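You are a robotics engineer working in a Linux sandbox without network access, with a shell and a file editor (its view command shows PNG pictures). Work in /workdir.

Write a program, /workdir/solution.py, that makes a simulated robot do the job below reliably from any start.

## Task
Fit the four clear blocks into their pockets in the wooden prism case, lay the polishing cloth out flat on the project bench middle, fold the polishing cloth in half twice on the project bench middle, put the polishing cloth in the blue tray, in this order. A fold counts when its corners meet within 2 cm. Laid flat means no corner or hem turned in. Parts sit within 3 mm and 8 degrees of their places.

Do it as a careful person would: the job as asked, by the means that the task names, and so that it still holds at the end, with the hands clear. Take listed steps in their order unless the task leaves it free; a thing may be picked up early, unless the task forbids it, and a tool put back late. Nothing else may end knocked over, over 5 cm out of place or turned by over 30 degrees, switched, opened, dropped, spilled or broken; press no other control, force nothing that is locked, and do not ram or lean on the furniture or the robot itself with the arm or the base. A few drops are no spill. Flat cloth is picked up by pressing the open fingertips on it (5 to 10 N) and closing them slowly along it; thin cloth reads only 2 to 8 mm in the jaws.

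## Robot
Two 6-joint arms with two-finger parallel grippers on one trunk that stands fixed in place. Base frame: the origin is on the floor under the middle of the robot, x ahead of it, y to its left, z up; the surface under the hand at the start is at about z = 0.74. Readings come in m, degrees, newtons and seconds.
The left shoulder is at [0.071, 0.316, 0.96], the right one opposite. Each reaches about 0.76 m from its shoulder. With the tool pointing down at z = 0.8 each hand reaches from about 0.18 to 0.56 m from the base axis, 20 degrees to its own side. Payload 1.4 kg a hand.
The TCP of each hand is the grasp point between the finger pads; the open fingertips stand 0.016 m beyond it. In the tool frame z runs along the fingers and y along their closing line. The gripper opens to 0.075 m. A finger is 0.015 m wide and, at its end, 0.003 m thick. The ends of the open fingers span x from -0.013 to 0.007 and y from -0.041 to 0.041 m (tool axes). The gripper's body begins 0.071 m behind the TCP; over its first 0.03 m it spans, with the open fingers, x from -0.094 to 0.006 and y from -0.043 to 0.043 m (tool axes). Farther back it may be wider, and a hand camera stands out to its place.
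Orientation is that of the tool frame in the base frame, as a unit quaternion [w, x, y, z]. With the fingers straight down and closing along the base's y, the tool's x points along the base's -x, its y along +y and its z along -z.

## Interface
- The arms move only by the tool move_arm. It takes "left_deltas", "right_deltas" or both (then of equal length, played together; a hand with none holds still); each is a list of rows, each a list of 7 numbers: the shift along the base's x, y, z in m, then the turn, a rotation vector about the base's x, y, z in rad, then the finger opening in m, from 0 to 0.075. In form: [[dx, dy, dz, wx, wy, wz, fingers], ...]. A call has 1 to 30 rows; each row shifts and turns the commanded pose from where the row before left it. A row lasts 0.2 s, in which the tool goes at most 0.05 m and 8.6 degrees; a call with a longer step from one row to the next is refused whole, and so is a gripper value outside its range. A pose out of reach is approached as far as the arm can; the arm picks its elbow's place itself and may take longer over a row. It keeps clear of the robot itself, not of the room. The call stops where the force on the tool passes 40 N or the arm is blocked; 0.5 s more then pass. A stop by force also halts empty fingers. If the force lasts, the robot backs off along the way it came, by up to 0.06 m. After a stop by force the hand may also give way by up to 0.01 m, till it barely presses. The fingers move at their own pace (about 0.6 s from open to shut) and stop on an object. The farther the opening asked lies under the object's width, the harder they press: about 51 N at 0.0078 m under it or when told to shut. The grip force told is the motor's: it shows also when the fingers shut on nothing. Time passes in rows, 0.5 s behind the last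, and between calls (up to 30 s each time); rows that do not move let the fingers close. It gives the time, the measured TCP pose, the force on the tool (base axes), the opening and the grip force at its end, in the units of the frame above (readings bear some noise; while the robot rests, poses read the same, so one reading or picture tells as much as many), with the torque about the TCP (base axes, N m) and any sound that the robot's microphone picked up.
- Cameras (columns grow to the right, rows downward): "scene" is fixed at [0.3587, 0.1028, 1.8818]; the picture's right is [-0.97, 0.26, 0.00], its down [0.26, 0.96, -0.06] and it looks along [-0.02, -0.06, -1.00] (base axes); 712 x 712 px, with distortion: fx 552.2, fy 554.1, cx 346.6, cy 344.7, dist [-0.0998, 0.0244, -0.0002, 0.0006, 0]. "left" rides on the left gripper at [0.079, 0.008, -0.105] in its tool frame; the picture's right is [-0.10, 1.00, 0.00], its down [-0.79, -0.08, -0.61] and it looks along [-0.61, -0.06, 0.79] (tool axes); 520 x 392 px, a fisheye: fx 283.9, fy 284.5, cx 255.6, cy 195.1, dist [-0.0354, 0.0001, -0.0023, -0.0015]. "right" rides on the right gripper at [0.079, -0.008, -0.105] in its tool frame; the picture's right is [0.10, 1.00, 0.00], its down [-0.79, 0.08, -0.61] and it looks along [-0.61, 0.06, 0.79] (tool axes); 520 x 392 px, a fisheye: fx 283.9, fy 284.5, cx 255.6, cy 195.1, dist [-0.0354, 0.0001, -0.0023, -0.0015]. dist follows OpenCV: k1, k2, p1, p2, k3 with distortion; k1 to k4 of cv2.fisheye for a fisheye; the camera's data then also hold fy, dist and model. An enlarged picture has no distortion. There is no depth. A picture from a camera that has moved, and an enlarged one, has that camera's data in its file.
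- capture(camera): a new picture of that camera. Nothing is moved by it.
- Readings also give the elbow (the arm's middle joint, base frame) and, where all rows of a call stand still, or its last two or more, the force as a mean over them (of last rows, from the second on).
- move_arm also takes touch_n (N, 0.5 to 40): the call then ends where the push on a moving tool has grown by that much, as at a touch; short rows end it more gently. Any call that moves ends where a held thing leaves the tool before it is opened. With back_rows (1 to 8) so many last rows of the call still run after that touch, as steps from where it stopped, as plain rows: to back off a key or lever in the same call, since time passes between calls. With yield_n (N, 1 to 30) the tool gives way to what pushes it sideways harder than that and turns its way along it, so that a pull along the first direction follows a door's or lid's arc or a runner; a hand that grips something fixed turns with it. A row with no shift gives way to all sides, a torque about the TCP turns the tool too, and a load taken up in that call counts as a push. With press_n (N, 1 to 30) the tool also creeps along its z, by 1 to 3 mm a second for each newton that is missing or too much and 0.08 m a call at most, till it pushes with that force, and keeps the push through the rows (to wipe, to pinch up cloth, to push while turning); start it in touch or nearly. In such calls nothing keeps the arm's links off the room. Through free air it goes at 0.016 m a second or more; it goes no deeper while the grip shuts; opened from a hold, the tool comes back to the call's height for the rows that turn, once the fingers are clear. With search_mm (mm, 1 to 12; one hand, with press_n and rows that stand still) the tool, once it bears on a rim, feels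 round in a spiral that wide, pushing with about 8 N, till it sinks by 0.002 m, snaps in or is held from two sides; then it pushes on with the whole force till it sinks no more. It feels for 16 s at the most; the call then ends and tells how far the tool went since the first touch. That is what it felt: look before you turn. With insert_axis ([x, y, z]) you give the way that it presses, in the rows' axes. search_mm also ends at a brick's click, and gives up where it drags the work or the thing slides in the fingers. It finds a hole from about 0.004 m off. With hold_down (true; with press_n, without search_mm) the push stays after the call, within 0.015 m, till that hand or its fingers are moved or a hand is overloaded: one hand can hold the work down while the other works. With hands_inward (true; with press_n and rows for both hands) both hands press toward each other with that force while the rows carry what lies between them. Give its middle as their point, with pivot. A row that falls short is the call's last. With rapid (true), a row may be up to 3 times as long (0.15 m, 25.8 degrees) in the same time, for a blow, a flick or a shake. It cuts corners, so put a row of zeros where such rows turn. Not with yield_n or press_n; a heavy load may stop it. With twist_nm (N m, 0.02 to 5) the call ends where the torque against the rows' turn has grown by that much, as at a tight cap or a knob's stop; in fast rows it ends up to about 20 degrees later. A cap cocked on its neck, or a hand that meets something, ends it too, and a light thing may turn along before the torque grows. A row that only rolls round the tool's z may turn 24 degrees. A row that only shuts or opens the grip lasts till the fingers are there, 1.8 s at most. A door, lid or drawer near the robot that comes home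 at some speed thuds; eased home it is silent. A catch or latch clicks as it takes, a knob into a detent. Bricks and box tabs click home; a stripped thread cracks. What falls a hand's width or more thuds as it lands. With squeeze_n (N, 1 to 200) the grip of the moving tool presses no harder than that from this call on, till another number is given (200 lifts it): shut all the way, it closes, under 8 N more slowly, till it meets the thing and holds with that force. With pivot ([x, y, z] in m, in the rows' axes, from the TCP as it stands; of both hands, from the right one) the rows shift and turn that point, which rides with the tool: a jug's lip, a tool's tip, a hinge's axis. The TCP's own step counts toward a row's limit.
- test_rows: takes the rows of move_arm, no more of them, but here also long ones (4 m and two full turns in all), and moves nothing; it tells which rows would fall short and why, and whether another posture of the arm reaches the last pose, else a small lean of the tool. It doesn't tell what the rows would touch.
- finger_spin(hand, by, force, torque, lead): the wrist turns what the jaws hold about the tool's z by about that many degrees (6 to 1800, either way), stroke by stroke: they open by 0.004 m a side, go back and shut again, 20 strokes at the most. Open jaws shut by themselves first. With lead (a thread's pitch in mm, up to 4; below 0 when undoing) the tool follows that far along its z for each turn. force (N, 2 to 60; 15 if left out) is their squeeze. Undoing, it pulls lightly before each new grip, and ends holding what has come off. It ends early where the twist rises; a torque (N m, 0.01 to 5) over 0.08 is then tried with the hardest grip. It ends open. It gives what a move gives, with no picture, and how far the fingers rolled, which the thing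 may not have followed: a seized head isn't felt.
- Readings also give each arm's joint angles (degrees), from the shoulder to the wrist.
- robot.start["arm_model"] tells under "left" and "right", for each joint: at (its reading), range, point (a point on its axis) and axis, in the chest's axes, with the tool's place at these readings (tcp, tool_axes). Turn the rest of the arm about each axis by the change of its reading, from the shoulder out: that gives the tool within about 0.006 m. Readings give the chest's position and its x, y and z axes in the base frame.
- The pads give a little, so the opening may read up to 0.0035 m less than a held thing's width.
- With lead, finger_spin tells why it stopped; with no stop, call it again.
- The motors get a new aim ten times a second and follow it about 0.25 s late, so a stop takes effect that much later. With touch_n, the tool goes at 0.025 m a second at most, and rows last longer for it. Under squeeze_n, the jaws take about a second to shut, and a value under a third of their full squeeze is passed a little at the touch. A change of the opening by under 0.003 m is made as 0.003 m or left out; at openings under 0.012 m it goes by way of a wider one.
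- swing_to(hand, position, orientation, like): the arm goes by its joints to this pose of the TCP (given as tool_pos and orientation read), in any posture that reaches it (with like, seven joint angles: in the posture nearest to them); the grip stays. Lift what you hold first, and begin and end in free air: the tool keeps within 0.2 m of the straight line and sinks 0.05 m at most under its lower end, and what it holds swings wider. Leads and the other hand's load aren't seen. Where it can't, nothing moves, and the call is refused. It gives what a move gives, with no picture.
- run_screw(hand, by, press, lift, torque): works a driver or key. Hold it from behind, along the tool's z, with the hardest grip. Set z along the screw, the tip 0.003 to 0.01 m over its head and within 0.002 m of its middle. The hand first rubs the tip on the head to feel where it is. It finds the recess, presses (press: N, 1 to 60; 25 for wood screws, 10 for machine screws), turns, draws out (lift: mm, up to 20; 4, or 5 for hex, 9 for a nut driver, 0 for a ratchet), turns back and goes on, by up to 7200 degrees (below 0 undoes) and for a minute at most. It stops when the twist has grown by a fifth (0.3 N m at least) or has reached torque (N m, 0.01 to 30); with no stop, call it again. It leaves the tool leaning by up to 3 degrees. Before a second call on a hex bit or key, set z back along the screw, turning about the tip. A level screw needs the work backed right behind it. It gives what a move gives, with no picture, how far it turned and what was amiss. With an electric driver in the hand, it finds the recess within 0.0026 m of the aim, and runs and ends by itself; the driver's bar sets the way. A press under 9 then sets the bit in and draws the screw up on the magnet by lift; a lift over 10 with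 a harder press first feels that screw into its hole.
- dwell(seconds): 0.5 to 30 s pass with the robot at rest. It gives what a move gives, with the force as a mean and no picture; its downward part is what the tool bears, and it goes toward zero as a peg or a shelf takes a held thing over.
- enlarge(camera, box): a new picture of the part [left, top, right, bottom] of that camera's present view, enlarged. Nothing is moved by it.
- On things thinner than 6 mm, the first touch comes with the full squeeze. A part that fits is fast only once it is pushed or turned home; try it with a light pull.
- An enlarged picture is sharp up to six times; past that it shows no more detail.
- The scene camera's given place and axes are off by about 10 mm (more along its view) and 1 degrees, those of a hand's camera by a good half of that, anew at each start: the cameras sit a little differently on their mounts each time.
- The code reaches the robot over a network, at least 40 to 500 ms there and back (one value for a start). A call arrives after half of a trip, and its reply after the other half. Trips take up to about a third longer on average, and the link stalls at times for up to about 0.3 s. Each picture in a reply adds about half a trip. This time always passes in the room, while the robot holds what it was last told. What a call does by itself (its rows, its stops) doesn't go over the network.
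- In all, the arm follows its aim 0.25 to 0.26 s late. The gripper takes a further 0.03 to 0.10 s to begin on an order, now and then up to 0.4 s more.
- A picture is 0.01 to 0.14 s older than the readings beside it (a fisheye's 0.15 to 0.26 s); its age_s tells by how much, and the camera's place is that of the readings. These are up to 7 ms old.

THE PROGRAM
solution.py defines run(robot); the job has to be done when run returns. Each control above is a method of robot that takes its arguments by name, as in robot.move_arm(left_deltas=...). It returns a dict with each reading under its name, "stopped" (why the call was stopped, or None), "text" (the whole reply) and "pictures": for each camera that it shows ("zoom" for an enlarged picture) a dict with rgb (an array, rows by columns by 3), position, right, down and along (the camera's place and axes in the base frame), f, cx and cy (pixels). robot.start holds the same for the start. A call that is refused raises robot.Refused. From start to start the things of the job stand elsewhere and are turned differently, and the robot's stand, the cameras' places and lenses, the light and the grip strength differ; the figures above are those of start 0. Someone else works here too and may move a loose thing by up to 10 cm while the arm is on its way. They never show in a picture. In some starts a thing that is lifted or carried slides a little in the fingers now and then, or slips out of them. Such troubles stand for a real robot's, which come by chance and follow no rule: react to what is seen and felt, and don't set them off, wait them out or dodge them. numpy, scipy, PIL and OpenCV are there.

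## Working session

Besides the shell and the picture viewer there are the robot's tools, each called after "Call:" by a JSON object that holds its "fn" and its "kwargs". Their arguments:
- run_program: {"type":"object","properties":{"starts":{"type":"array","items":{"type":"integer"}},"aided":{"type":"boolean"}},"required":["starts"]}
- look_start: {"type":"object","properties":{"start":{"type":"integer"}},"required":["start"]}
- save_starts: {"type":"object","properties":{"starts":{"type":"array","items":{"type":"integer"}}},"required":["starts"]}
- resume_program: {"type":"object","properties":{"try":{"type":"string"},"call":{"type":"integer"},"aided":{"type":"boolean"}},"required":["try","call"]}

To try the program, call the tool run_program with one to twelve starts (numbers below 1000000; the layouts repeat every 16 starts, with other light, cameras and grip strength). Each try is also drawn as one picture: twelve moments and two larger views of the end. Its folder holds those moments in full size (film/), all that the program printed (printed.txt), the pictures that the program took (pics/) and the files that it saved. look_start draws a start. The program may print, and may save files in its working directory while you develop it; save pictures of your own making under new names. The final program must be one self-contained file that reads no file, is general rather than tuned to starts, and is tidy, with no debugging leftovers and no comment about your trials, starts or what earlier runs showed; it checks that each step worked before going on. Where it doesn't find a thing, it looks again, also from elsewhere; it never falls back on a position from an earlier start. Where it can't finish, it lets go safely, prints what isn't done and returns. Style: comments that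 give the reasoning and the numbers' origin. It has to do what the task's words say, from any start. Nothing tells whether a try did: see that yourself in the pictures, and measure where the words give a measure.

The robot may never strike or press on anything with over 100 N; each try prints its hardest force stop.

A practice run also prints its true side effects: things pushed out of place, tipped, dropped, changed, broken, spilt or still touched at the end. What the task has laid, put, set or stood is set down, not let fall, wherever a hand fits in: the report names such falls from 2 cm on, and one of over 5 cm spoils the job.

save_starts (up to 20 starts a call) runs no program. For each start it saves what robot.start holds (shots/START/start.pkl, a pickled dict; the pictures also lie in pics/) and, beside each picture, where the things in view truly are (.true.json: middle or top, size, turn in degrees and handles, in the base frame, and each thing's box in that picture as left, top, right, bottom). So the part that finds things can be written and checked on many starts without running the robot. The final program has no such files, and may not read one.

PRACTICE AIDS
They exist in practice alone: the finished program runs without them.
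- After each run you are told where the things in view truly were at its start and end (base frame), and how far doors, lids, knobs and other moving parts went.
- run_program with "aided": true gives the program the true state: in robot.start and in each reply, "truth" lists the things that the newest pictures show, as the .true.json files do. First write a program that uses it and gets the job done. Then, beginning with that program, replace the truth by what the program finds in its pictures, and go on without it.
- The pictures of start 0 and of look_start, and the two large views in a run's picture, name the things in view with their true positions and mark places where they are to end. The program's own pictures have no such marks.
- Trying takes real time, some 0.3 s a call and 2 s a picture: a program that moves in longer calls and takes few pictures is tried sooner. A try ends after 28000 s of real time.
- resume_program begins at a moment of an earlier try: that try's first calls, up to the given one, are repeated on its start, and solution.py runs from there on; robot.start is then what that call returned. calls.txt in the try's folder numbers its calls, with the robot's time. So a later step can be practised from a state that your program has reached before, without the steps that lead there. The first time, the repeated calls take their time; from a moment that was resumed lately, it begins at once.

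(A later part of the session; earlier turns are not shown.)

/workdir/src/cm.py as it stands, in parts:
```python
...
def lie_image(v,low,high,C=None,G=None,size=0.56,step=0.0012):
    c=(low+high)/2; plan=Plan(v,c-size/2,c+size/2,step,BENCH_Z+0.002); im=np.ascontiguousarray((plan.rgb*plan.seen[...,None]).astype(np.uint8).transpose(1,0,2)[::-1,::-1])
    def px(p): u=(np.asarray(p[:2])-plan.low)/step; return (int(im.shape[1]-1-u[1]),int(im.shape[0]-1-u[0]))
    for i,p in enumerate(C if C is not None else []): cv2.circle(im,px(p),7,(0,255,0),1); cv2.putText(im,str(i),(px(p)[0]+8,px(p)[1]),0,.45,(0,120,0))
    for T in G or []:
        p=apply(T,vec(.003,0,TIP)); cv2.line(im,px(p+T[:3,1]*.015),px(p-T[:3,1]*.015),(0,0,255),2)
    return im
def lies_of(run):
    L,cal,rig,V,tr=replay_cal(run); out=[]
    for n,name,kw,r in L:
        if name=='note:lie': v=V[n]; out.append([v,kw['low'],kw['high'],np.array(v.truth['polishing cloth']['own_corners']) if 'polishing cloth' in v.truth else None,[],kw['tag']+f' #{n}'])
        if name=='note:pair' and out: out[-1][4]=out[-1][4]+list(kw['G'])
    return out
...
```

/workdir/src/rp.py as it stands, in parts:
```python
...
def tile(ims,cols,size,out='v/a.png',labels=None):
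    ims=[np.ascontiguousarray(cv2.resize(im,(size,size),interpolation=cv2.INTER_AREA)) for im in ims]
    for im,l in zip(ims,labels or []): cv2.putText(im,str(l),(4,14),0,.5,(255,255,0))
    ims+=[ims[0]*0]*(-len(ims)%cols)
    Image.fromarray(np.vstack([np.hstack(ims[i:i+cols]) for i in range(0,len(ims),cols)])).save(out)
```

View /workdir/v/a1.png

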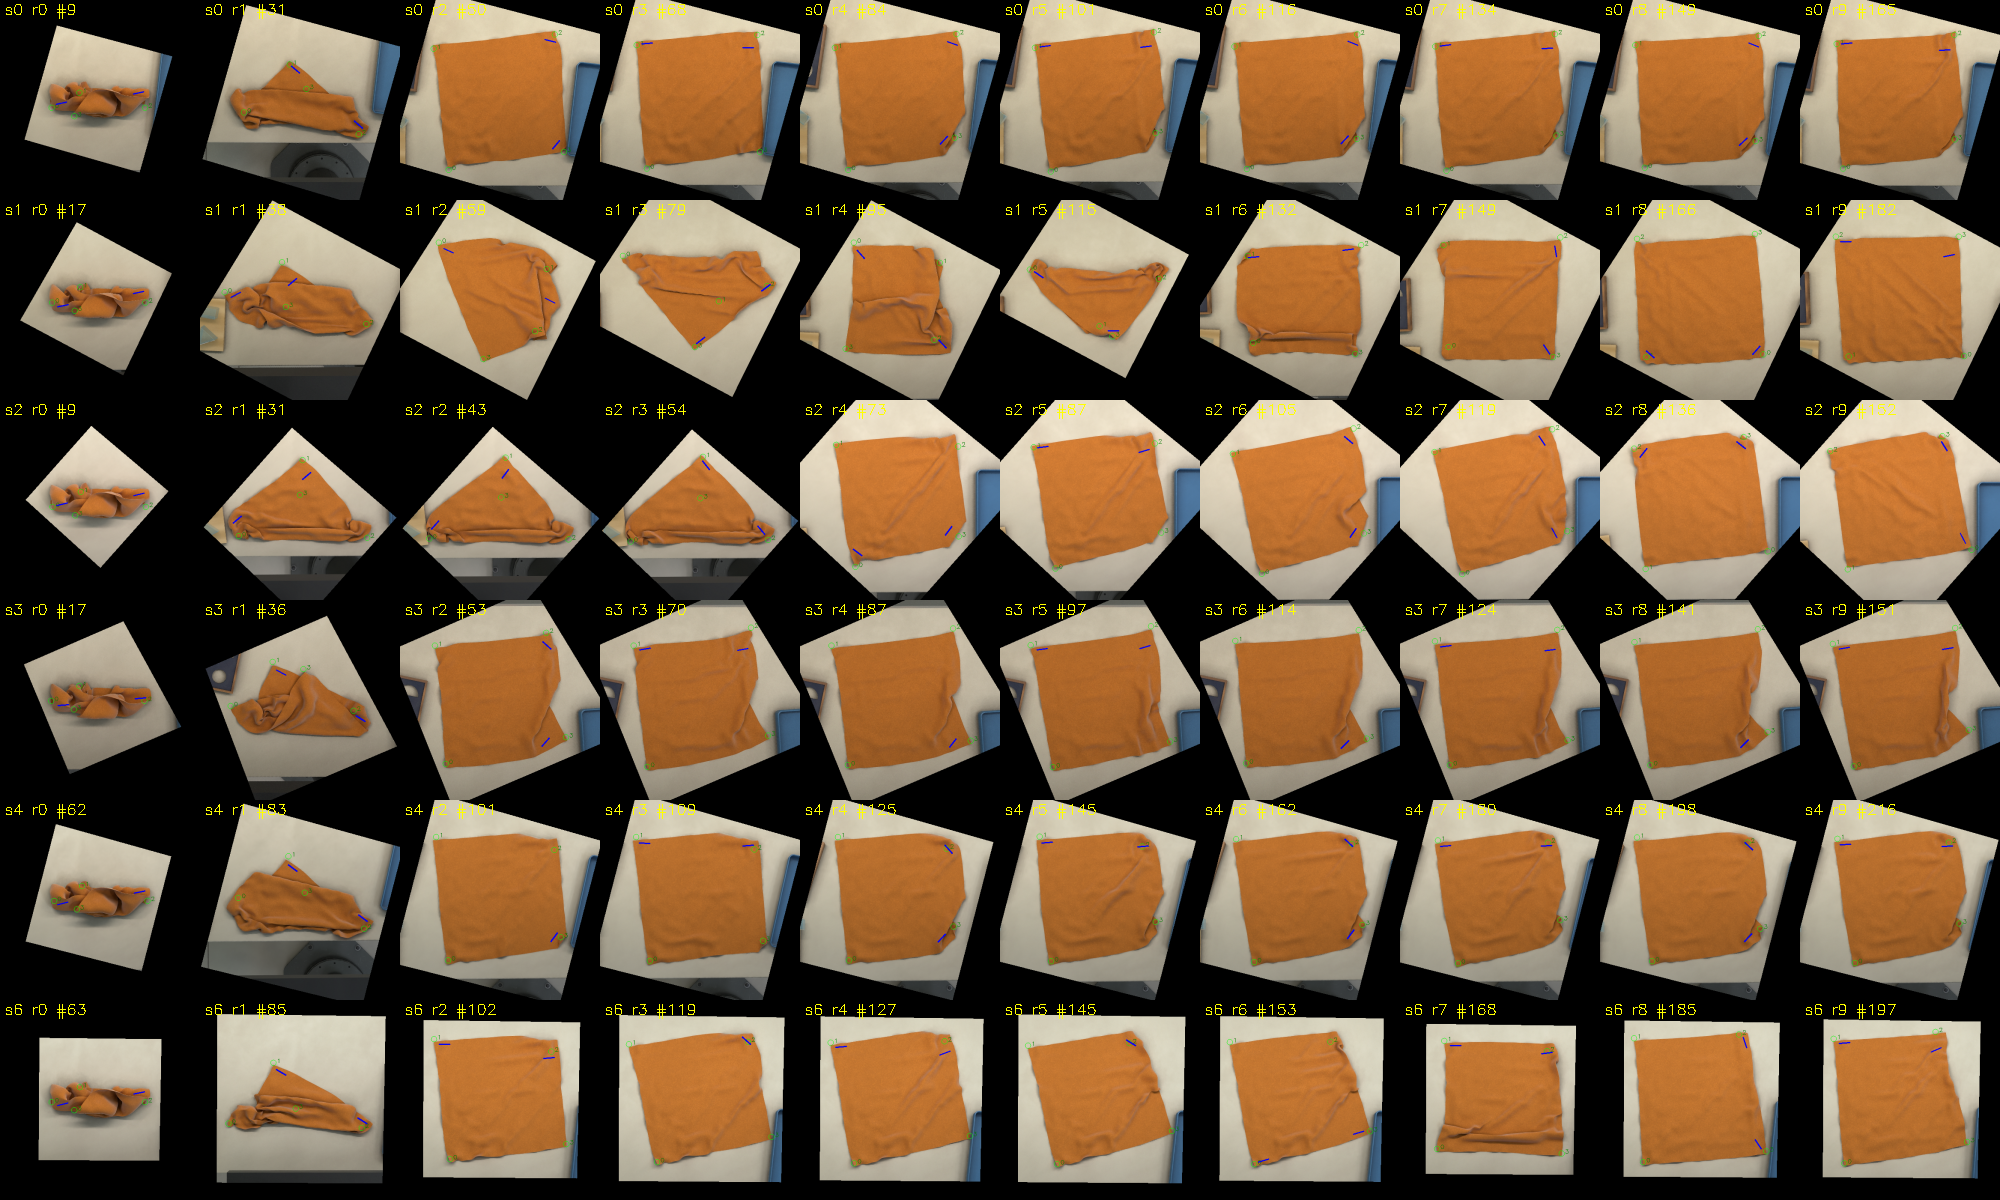

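View /workdir/v/a2.png

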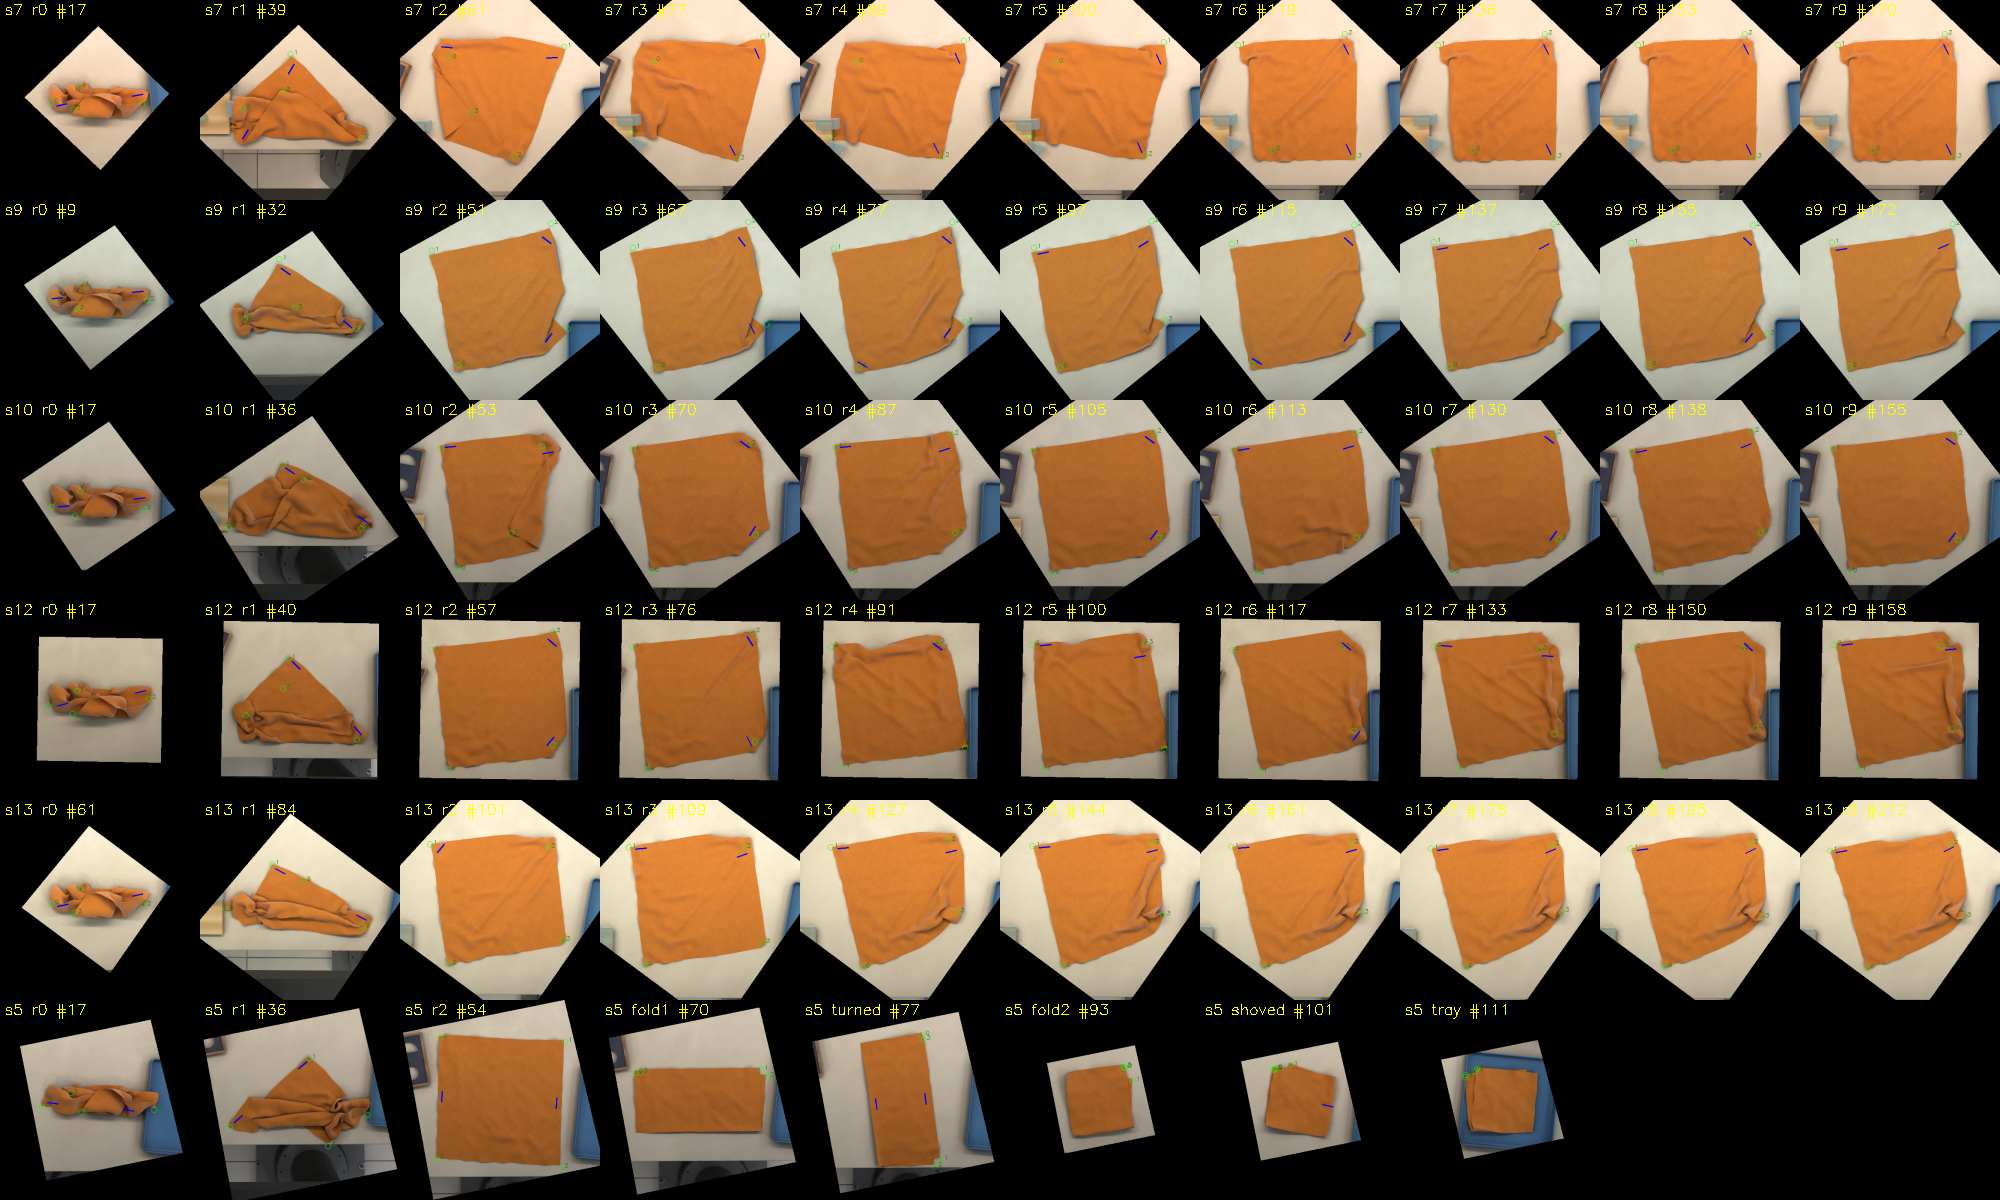

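```bash
cd /workdir; cat src/dev.py; cat src/b_motion.py; cat src/rp.py | head -60; tail -n 2 runs/043_start*/log.txt | grep end
```

```text
# ---- development only
import pickle as _pk, time as _tm
class Rec:
    """wraps the robot; logs all replies"""
    def __init__(s, robot):
        s.r=robot; s.start=robot.start; s.Refused=robot.Refused; s.n=0; s.f=open('log.pkl','wb'); s.truth={}
        s.keep('start',{},robot.start); s.t0=_tm.time()
    def keep(s,name,kw,r):
        for t in r.get('truth',[]): s.truth[t['name']]=t
        d={k:v for k,v in r.items() if k!='pictures'}
        d['pictures']={c:{a:b for a,b in p.items() if a!='rgb'} for c,p in r.get('pictures',{}).items()}
        _pk.dump((s.n,name,kw,d),s.f); s.f.flush()
    def note(s,_n,**kw):
        _pk.dump((s.n,'note:'+_n,kw,{}),s.f); s.f.flush()
    def __getattr__(s,name):
        f=getattr(s.r,name)
        def g(**kw):
            r=f(**kw); s.n+=1; s.last=r; s.keep(name,kw,r); return r
        return g
np.set_printoptions(precision=4,suppress=True,linewidth=170)
_LOG=[None]
def log(*a):
    if _LOG[0] is None: _LOG[0]=open('log.txt','w')
    print(*a,file=_LOG[0]); _LOG[0].flush()
S6=vec(1e3,1e3,1e3,57.3,57.3,57.3)
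def szoom(rig,c,half):
    u=rig.scene.project(vec(*c)); k=half*rig.scene.f[0]/np.linalg.norm(rig.scene.T[:3,3]-vec(*c))
    return rig.robot.enlarge(camera='scene',box=[int(v) for v in np.clip(np.r_[u-k,u+k],0,711)])
def quick(robot):
    """Rig and Place with a stored calibration (or a new one); also after a resume. -> robot,rig,place,start number"""
    resumed='scene' not in robot.start.get('pictures',{}) or robot.start.get('t',0)>0
    class Shim:
        def __getattr__(s,n): return getattr(robot,n)
    shim=Shim()
    if resumed:
        st=dict(robot.dwell(seconds=0.5)); st['pictures']={c:robot.capture(camera=c)['pictures'][c] for c in ('scene','left','right')}; shim.start=st
    rb=Rec(shim); rig=Rig(rb)
    if resumed:
        for h in rig.hands:
            h.grip=0.0 if h.opening<0.008 else h.opening
            rig.reset_command(h)
    place=Place(rig); key=tuple(np.round(rb.start['pictures']['scene']['position'],3).tolist())
    if key in CALS:
        s,hands,scene,corner=CALS[key]
        for h,c in zip(rig.hands,hands):
            q=h.joints(h.aim); h.base,h.offsets,h.mount=[np.array(a) for a in c]; h.aim=h.pose_at(q)
        rig.scene.T=np.array(scene)
        place.room.front,place.room.left=corner or find_bench_corner(rig.look())
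    else:
        s=None; place.get_ready()
    rb.note('cal',hands=[(h.base,h.offsets,h.mount) for h in rig.hands],scene=rig.scene.T,front=place.room.front,left=place.room.left)
    return rb,rig,place,s
def truth_log(rig,tag,lie=None):
    t=rig.robot.truth.get('polishing cloth')
    extra=''
    if lie is not None:
        q,flaw=lie.quadrangle(); extra=f'share {lie.share:.2f} quad {(side_lengths(q)*1e3).round()} flaw {flaw*1e3:.0f}'
    if t:
        C=np.array(t['own_corners']); D=cdist(C,C)*1e3
        extra+=f" open {t['lies_open']} top {t['top_z']} mid {C.mean(0)[:2].round(3)} d01,23,12,03,02,13 {np.array([D[0,1],D[2,3],D[1,2],D[0,3],D[0,2],D[1,3]]).round()}"
        if tag in('hang','fold1','turned','fold2','tray','shoved'): extra+=f' C {((C-C.mean(0))*1e3).round().astype(int).tolist()}'
    log(rig.robot.n,'==',tag,extra,[h.opening for h in rig.hands] if tag=='hang' else '')
def fold_log(rig,tag,poses):
    rig.look(rig.right); C=np.array(rig.robot.truth['polishing cloth']['own_corners']); D=cdist(C,C)*1e3
    P=[fingertip(T) for T in poses.values()]; a=heading(P[1]-P[0]); R=np.array([along(a-math.pi/2),along(a),EZ]); o=(P[0]+P[1])/2*vec(1,1,0)+EZ*BENCH_Z
    log('   ',rig.robot.n,tag,[h.opening for h in poses],((C-o)@R.T*1e3).round().astype(int).tolist(),np.array([D[0,1],D[2,3],D[1,2],D[0,3],D[0,2],D[1,3]]).round())


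# ---------------------------------------------------------------------------
# Moving the arms
# ---------------------------------------------------------------------------

class Trouble(Exception):
    """A step that cannot be finished."""


# Where the camera sits on the left tool, from the robot's description.
CAMERA_AXES = np.array([[-0.0975, 0.9952, 0.0], [-0.7869, -0.0771, -0.6122], [-0.6093, -0.0597, 0.7907]])
CAMERA_MOUNT = pose(Rotation.from_matrix(CAMERA_AXES.T).as_matrix(), (0.0793, 0.0077, -0.1046))
# Measured on this kind of arm, joint by joint: friction leaves the motor this far short of its
# command, and the gears' play leaves the link this far short of the motor.
STICKING = vec(0.22, 0.8, 0.48, 0.35, 0.34, 0.35) * DEG
GEAR_PLAY = vec(0.145, 0.055, 0.0, 0.0, 0.07, 0.03) * DEG
LAG = STICKING + GEAR_PLAY
STIFFNESS = vec(80, 80, 80, 10, 10, 10)     # N m for each rad that a joint is held off its command


class Hand:
    """One arm. `at` is where its tool truly is, `aim` where it was last sent. Each joint's command
    runs ahead of the aim by `lead`, in the way that the joint moves, to make up for its lag."""

    def __init__(self, side, reply):
        self.side = side
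        self.sign = 1 if side == "left" else -1
        self.shoulder = JOINT_POINTS[0] * vec(1, self.sign, 1)
        self.mount = CAMERA_MOUNT if side == "left" else MIRROR @ CAMERA_MOUNT @ np.diag([-1.0, 1, 1, 1])
        self.drawn_mount = self.mount
        self.lens = View(reply["pictures"][side])
        self.base = np.eye(4)       # how the arm as a whole is out of place, and each joint's zero
        self.offsets = np.zeros(6)
        self.gear_side = np.zeros(6)
        self.lead = np.zeros(6)
        self.motors = None
        self.grip = OPEN
        self.read(reply)
        self.command = self.aim = self.reading

    def read(self, reply):
        w, x, y, z = reply[self.side + "_orientation"]
        self.reading = pose(Rotation.from_quat([x, y, z, w]).as_matrix(), reply[self.side + "_tool_pos"])
        self.opening = reply[self.side + "_opening"]
        self.force = np.array(reply.get(self.side + "_mean force", reply[self.side + "_force"]), float)
        motors = joints_for(self.side, self.reading)
        if self.motors is not None:
            self.gear_side = np.clip(self.gear_side + (motors - self.motors) / (0.13 * DEG), -1, 1)
        self.motors = motors

    @property
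    def links(self):
        """The joint angles, but for the offsets that calibration finds."""
        return self.motors - GEAR_PLAY * self.gear_side

    @property
    def at(self):
        return self.pose_at(self.links)

    def pose_at(self, q):
        return self.base @ forward(self.side, q + self.offsets)

    def joints(self, T):
        return joints_for(self.side, inverse(self.base) @ T) - self.offsets

    def own_view(self, picture):
        """A picture just taken by this hand's camera, with the fingers and their rail masked."""
        view = View(picture)
        view.T, view.links = self.at @ self.mount, self.links
        view.blind = np.zeros(view.rgb.shape[:2], np.uint8)
        rail = np.array([[x, y, -0.056] for x in (0.006, -0.03) for y in np.linspace(-0.065, 0.065, 7)])
        for part in fingers_at(self.opening) + [np.r_[rail, rail - 0.05 * EZ]]:
            padded = (part[:, None] + 0.0012 * np.r_[np.eye(3), -np.eye(3)]).reshape(-1, 3)
            pixels = np.clip(view.project(apply(self.at, padded)), -2e4, 2e4)
            cv2.fillConvexPoly(view.blind, cv2.convexHull(np.round(pixels).astype(np.int32)), 1)
        view.blind[ndimage.binary_dilation(view.rgb.max(2) == 0, iterations=3)] = 1      # the lens's black corners
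        return view

    def reaches(self, *poses, margin=2 * DEG):
        return all(spare(q) >= margin and self_clearance(q) > 0 for q in map(self.joints, poses))

    def bulk(self, T):
        """The hand and forearm at T, as the middles and radii of balls that cover them."""
        frames = link_frames(self.joints(T))
        elbow, wrist, palm = (apply(frames[i], JOINT_POINTS[i + 1]) * vec(1, self.sign, 1) for i in (1, 2, 3))
        return (np.r_[apply(T, HAND_OUTLINE), np.linspace(elbow, wrist, 6), [palm]],
                np.r_[np.full(len(HAND_OUTLINE), 0.008), np.full(7, 0.05)])

    def pressing(self, T, newtons):
        """The aim at which fingertips that rest on the bench at T press straight down, without sliding."""
        q = self.joints(T)
        heights = vec(*(apply(self.pose_at(q + 1e-4 * e), TIP * EZ)[2] for e in np.eye(6)))
        return self.pose_at(q - newtons * (heights - apply(T, TIP * EZ)[2]) / 1e-4 / STIFFNESS)

    def next_command(self, T):
        """Takes T as the new aim. A joint's lead changes sides within about 0.15 degrees of travel."""
        q = self.joints(T)
        travel = q - self.joints(self.aim)
        limit = np.maximum(LAG, np.abs(self.lead) - np.abs(travel) / 4)
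        self.lead = np.clip(self.lead + travel * LAG / (0.075 * DEG), -limit, limit)
        self.aim = T
        return forward(self.side, np.clip(q + self.lead, JOINT_LOW, JOINT_HIGH))

    def trim_lead(self):
        """Sets the leads so that the joints that are still off their aim move onto it."""
        error = self.joints(self.aim) - self.links
        way = np.sign(error)
        wanted = way * np.maximum(0.85 * LAG, way * (self.lead + 0.85 * error))
        self.lead = np.where(np.abs(error) > vec(0.025, 0.03, 0.04, 0.07, 0.07, 0.12) * DEG, wanted, self.lead)


def space_between(first, second):
    return (cdist(first[0], second[0]) - first[1][:, None] - second[1]).min()


def between(A, B, share):
    return nudged(A, gap(A, B) * share)


def rows_needed(A, B, speed):
    """Rows last 0.2 s and may hold 0.05 m and 8.6 degrees; some of that is left for the lead."""
    step = gap(A, B)
    return max(1, math.ceil(max(np.linalg.norm(step[:3]) / min(0.2 * speed, 0.04),
                                np.linalg.norm(step[3:]) / (7 * DEG)) - 1e-6))


def line(A, B, speed=0.2, rows=None):
    rows = rows or rows_needed(A, B, speed)
    return [between(A, B, (i + 1) / rows) for i in range(rows)]


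def sweep(hand, A, B, speed=0.2):
    """A way from A to B that turns the wrist as the joints allow. The TCP swings round the shoulder;
    where that leaves the reach it follows the joints' own arc, but never goes lower."""
    qa, qb = hand.joints(A), hand.joints(B)
    shoulder = hand.shoulder * vec(1, 1, 0)
    a, b = (vec(np.linalg.norm(p[:2]), heading(p), p[2]) for p in (A[:3, 3] - shoulder, B[:3, 3] - shoulder))
    rows = rows_needed(A, B, speed)
    while True:
        shares = np.arange(1, rows + 1)[:, None] / rows
        arc = [hand.pose_at(q) for q in qa + (qb - qa) * shares]
        way = [pose(T[:3, :3], shoulder + along(azimuth) * radius + EZ * z)
               for T, (radius, azimuth, z) in zip(arc, a + (b - a) * shares)]
        if min(spare(hand.joints(T)) for T in way) < min(DEG, spare(qa), spare(qb)) - 1e-6:
            way = [raised(T, max(0, S[2, 3] - T[2, 3])) for T, S in zip(arc, way)]
        if all(rows_needed(P, Q, speed) == 1 for P, Q in zip([A] + way, way)) or rows > 150:
            return way
        rows += 1 + rows // 8


def eased(start, way):
    """The way with its last row drawn out over three, so that the arm does not swing past."""
    before = way[-2] if len(way) > 1 else start
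    return way[:-1] + [between(before, way[-1], share) for share in (0.62, 0.9, 1.0)]


class Rig:
    """The robot, moved and seen in true base coordinates as far as they are known."""

    def __init__(self, robot):
        self.robot = robot
        self.left, self.right = Hand("left", robot.start), Hand("right", robot.start)
        self.hands = (self.left, self.right)
        self.scene = View(robot.start["pictures"]["scene"])

    def note(self, reply):
        for hand in self.hands:
            hand.read(reply)
        return reply

    def play(self, ways, grips=None, **options):
        """Moves hands through lists of true poses, one a row. `grips` gives a hand one opening,
        or one for each row. Returns why the move was stopped, or None."""
        count = max(len(way) for way in ways.values())
        grips = {hand: np.clip(np.broadcast_to((grips or {}).get(hand, hand.grip), count), 0, OPEN) for hand in ways}
        done = 0
        while done < count:
            deltas, passed = {hand.side + "_deltas": [] for hand in ways}, {hand: [] for hand in ways}
            for i in range(done, done + math.ceil((count - done) / math.ceil((count - done) / 30))):
                for hand, way in ways.items():
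                    step = gap(hand.command, hand.next_command(way[min(i, len(way) - 1)]))
                    step /= max(1, np.linalg.norm(step[:3]) / 0.0495, np.linalg.norm(step[3:]) / (8.5 * DEG))
                    hand.command, hand.grip = nudged(hand.command, step), float(grips[hand][i])
                    deltas[hand.side + "_deltas"].append([float(v) for v in step] + [hand.grip])
                    passed[hand].append((hand.command, hand.aim, hand.lead, hand.grip))
                done = i + 1
            reply = self.note(self.robot.move_arm(**deltas, **options))
            short = re.search(r"(left|right) hand out of reach.*?row (\d+)", reply["text"])
            if reply["stopped"] or short:
                for hand in ways:
                    if short:       # the row that fell short was the call's last
                        hand.command, hand.aim, hand.lead, hand.grip = passed[hand][int(short[2]) - 1]
                    if not short or short[1] == hand.side:
                        hand.command, hand.aim, hand.lead = hand.reading, hand.at, np.zeros(6)
                return reply["stopped"] or "out of reach"
        return None

    def move(self, hand, *poses, speed=0.2, grip=None, **options):
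        """Straight moves through the poses."""
        way = []
        for T in poses:
            way += line(way[-1] if way else hand.aim, T, speed)
        return self.play({hand: eased(hand.aim, way)}, None if grip is None else {hand: grip}, **options)

    def home_in(self, hand, *poses, speed=0.06):
        """Moves through poses that lie along one way. While the joints keep their directions they keep
        their errors too, so what is missed at each pose is allowed for at the next. Gives that miss."""
        miss = np.zeros(3)
        for T in poses:
            if self.move(hand, shifted(T, -miss), speed=speed):
                break
            miss = np.clip(gap(hand.aim, hand.at)[:3], -0.004, 0.004)
        return miss

    def settle(self, *hands, within=0.001, tries=3):
        """Works off what friction has left of the last move."""
        for _ in range(tries):
            errors = {hand: gap(hand.at, hand.aim) for hand in hands}
            off = [hand for hand, e in errors.items()
                   if np.linalg.norm(e[:3]) > within or np.linalg.norm(e[3:]) > within * 12]
            if not off:
                return
            for hand in off:
                hand.trim_lead()
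            self.play({hand: [hand.aim] * 2 for hand in off})

    def set_grip(self, hand, opening, rows=1, **options):
        return self.play({hand: [hand.aim] * rows}, {hand: np.linspace(hand.grip, opening, rows + 1)[1:]}, **options)

    def allows(self, hand, way):
        """Asks the robot whether the hand can go through this way from where it is."""
        stride = max(3, math.ceil(len(way) / 28))
        marks = [hand.command] + [forward(hand.side, hand.joints(T)) for T in way[::-1][::stride][::-1]]
        rows = [[float(v) for v in gap(A, B)] + [hand.grip] for A, B in zip(marks, marks[1:])]
        try:
            return "fall short" not in self.robot.test_rows(**{hand.side + "_deltas": rows})["text"]
        except self.robot.Refused:
            return False

    def reset_command(self, hand):
        """Pressing leaves the command somewhere unknown; swing_to, in free air, sets it outright."""
        x, y, z, w = Rotation.from_matrix(hand.reading[:3, :3]).as_quat()
        hand.command, hand.aim, hand.lead = hand.reading, hand.at, np.zeros(6)
        self.note(self.robot.swing_to(hand=hand.side, position=hand.command[:3, 3].tolist(),
                                      orientation=[float(v) for v in (w, x, y, z)]))

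    def look(self, hand=None, points=None):
        """A new picture by a hand's camera, or by the scene camera; enlarged round any points given."""
        camera, lens = (hand.side, hand.lens) if hand else ("scene", self.scene)
        if points is None:
            picture = self.robot.capture(camera=camera)["pictures"][camera]
        else:
            pixels = lens.pixels_of(apply(inverse(hand.at @ hand.mount if hand else lens.T), points))
            low, high = pixels.min(0), pixels.max(0)
            half = np.clip((high - low).max() / 2, lens.size[0] / 14, lens.size[1] / 2 - 1)
            middle = np.clip((low + high) / 2, half, lens.size - 1 - half)
            box = [int(round(v)) for v in np.r_[middle - half, middle + half]]
            picture = self.robot.enlarge(camera=camera, box=box)["pictures"]["zoom"]
        if hand:
            return hand.own_view(picture)
        view = View(picture)
        view.T = self.scene.T
        return view
import sys,json,time,glob; sys.path.insert(0,'/workdir/src'); from load import *
for f in sorted(glob.glob('/workdir/src/[a-z]_*.py'))+['/workdir/src/dev.py']: exec(compile(open(f).read(),f,'exec'))
class Fake: pass
def replay(run,setup=None):
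    L=load(run); rb=Fake(); st=dict(L[0][3]); st['pictures']={c:pic(p) for c,p in st['pictures'].items()}; rb.start=st
    rig=Rig(rb); out=[]; truth={t['name']:t for t in st.get('truth',[])}; what=None
    if setup: setup(rig)
    for n,name,kw,r in L[1:]:
        if name=='note:target': what=kw['what']
        if 'left_tool_pos' in r: rig.note(r)
        truth.update({t['name']:t for t in r.get('truth',[])})
        if name in('capture','enlarge'):
            p=pic(list(r['pictures'].values())[0]); h={'left':rig.left,'right':rig.right}.get(kw['camera'])
            v=h.own_view(p) if h else View(p)
            if not h: v.T=rig.scene.T
            v.what=what; what=None; v.n=n; v.hand=h; v.truth=dict(truth); v.file=p['file']; out.append(v)
    return rig,out,truth
def tpose(t): return level_pose(*t['centre'][:2],BENCH_Z,t['yaw']*DEG)
NAMES={'triangle':'triangular prism','half-round':'half-round block','oblong':'oblong block','round':'round block'}
def replay6(s):
    C=pickle.load(open('/workdir/v/cal6.pkl','rb'))[s]
    def setup(rig):
        for h,c in zip(rig.hands,C[0]): h.base,h.offsets,h.mount=c
        rig.scene.T=C[1]
    return replay(f'/workdir/runs/006_start{s}',setup)+(C,)
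def replay_cal(run):
    L=load(run); cal=[kw for n,name,kw,r in L if name=='note:cal'][0]
    def setup(rig):
        for h,c in zip(rig.hands,cal['hands']): h.base,h.offsets,h.mount=c
        rig.scene.T=cal['scene']
    rig,V,tr=replay(run,setup); return L,cal,rig,{v.n:v for v in V},tr
def draw(v,shape,T,k=1):
    im=cv2.resize(v.rgb,None,fx=k,fy=k,interpolation=cv2.INTER_CUBIC)
    p,_,_=shape.edges(apply(inverse(T),v.T[:3,3]))
    for u in v.project(apply(T,p)): cv2.circle(im,tuple(np.round((u+.5)*k-.5).astype(int)),1,(255,0,0),-1)
    return im
def tile(ims,cols,size,out='v/a.png',labels=None):
    ims=[np.ascontiguousarray(cv2.resize(im,(size,size),interpolation=cv2.INTER_AREA)) for im in ims]
    for im,l in zip(ims,labels or []): cv2.putText(im,str(l),(4,14),0,.5,(255,255,0))
    ims+=[ims[0]*0]*(-len(ims)%cols)
    Image.fromarray(np.vstack([np.hstack(ims[i:i+cols]) for i in range(0,len(ims),cols)])).save(out)
end 177 1267.7190344333649
end 195 1694.0200951099396
end 172 1416.4760234355927
end 172 1278.4286398887634
end 225 1530.1478686332703
end 163 1358.775741815567
end 164 1298.134062051773
end 229 1507.1474785804749
end 120 1165.6222763061523
end 211 1616.7934935092926
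end 181 1217.5195581912994
end 186 1455.3693969249725
```

```bash
cd /workdir/src; cat > z10.py <<'E'
from cm import *
ims=[];labels=[]
def crop(o,c,size=0.16):
    return lie_image(o[0],np.array(c)-.01,np.array(c)+.01,o[3],o[4],size=size,step=0.0005)
for s,i,k in [(0,2,3),(10,3,3),(10,5,3),(12,2,3),(13,2,2),(6,3,2),(2,4,3),(2,4,0),(1,8,1),(4,2,3),(2,8,3),(2,8,2)]:
    L=lies_of(f'/workdir/runs/043_start{s}'); c=L[i][3][k][:2]
    for j in (i,i+1):
        ims.append(crop(L[j],c)); labels.append(f's{s} {L[j][5]} z{(L[j][3][k][2]-0.74)*1000:.0f}')
tile(ims,6,320,'/workdir/v/a.png',labels)
E
python3 z10.py
```

```text
(no output)
```

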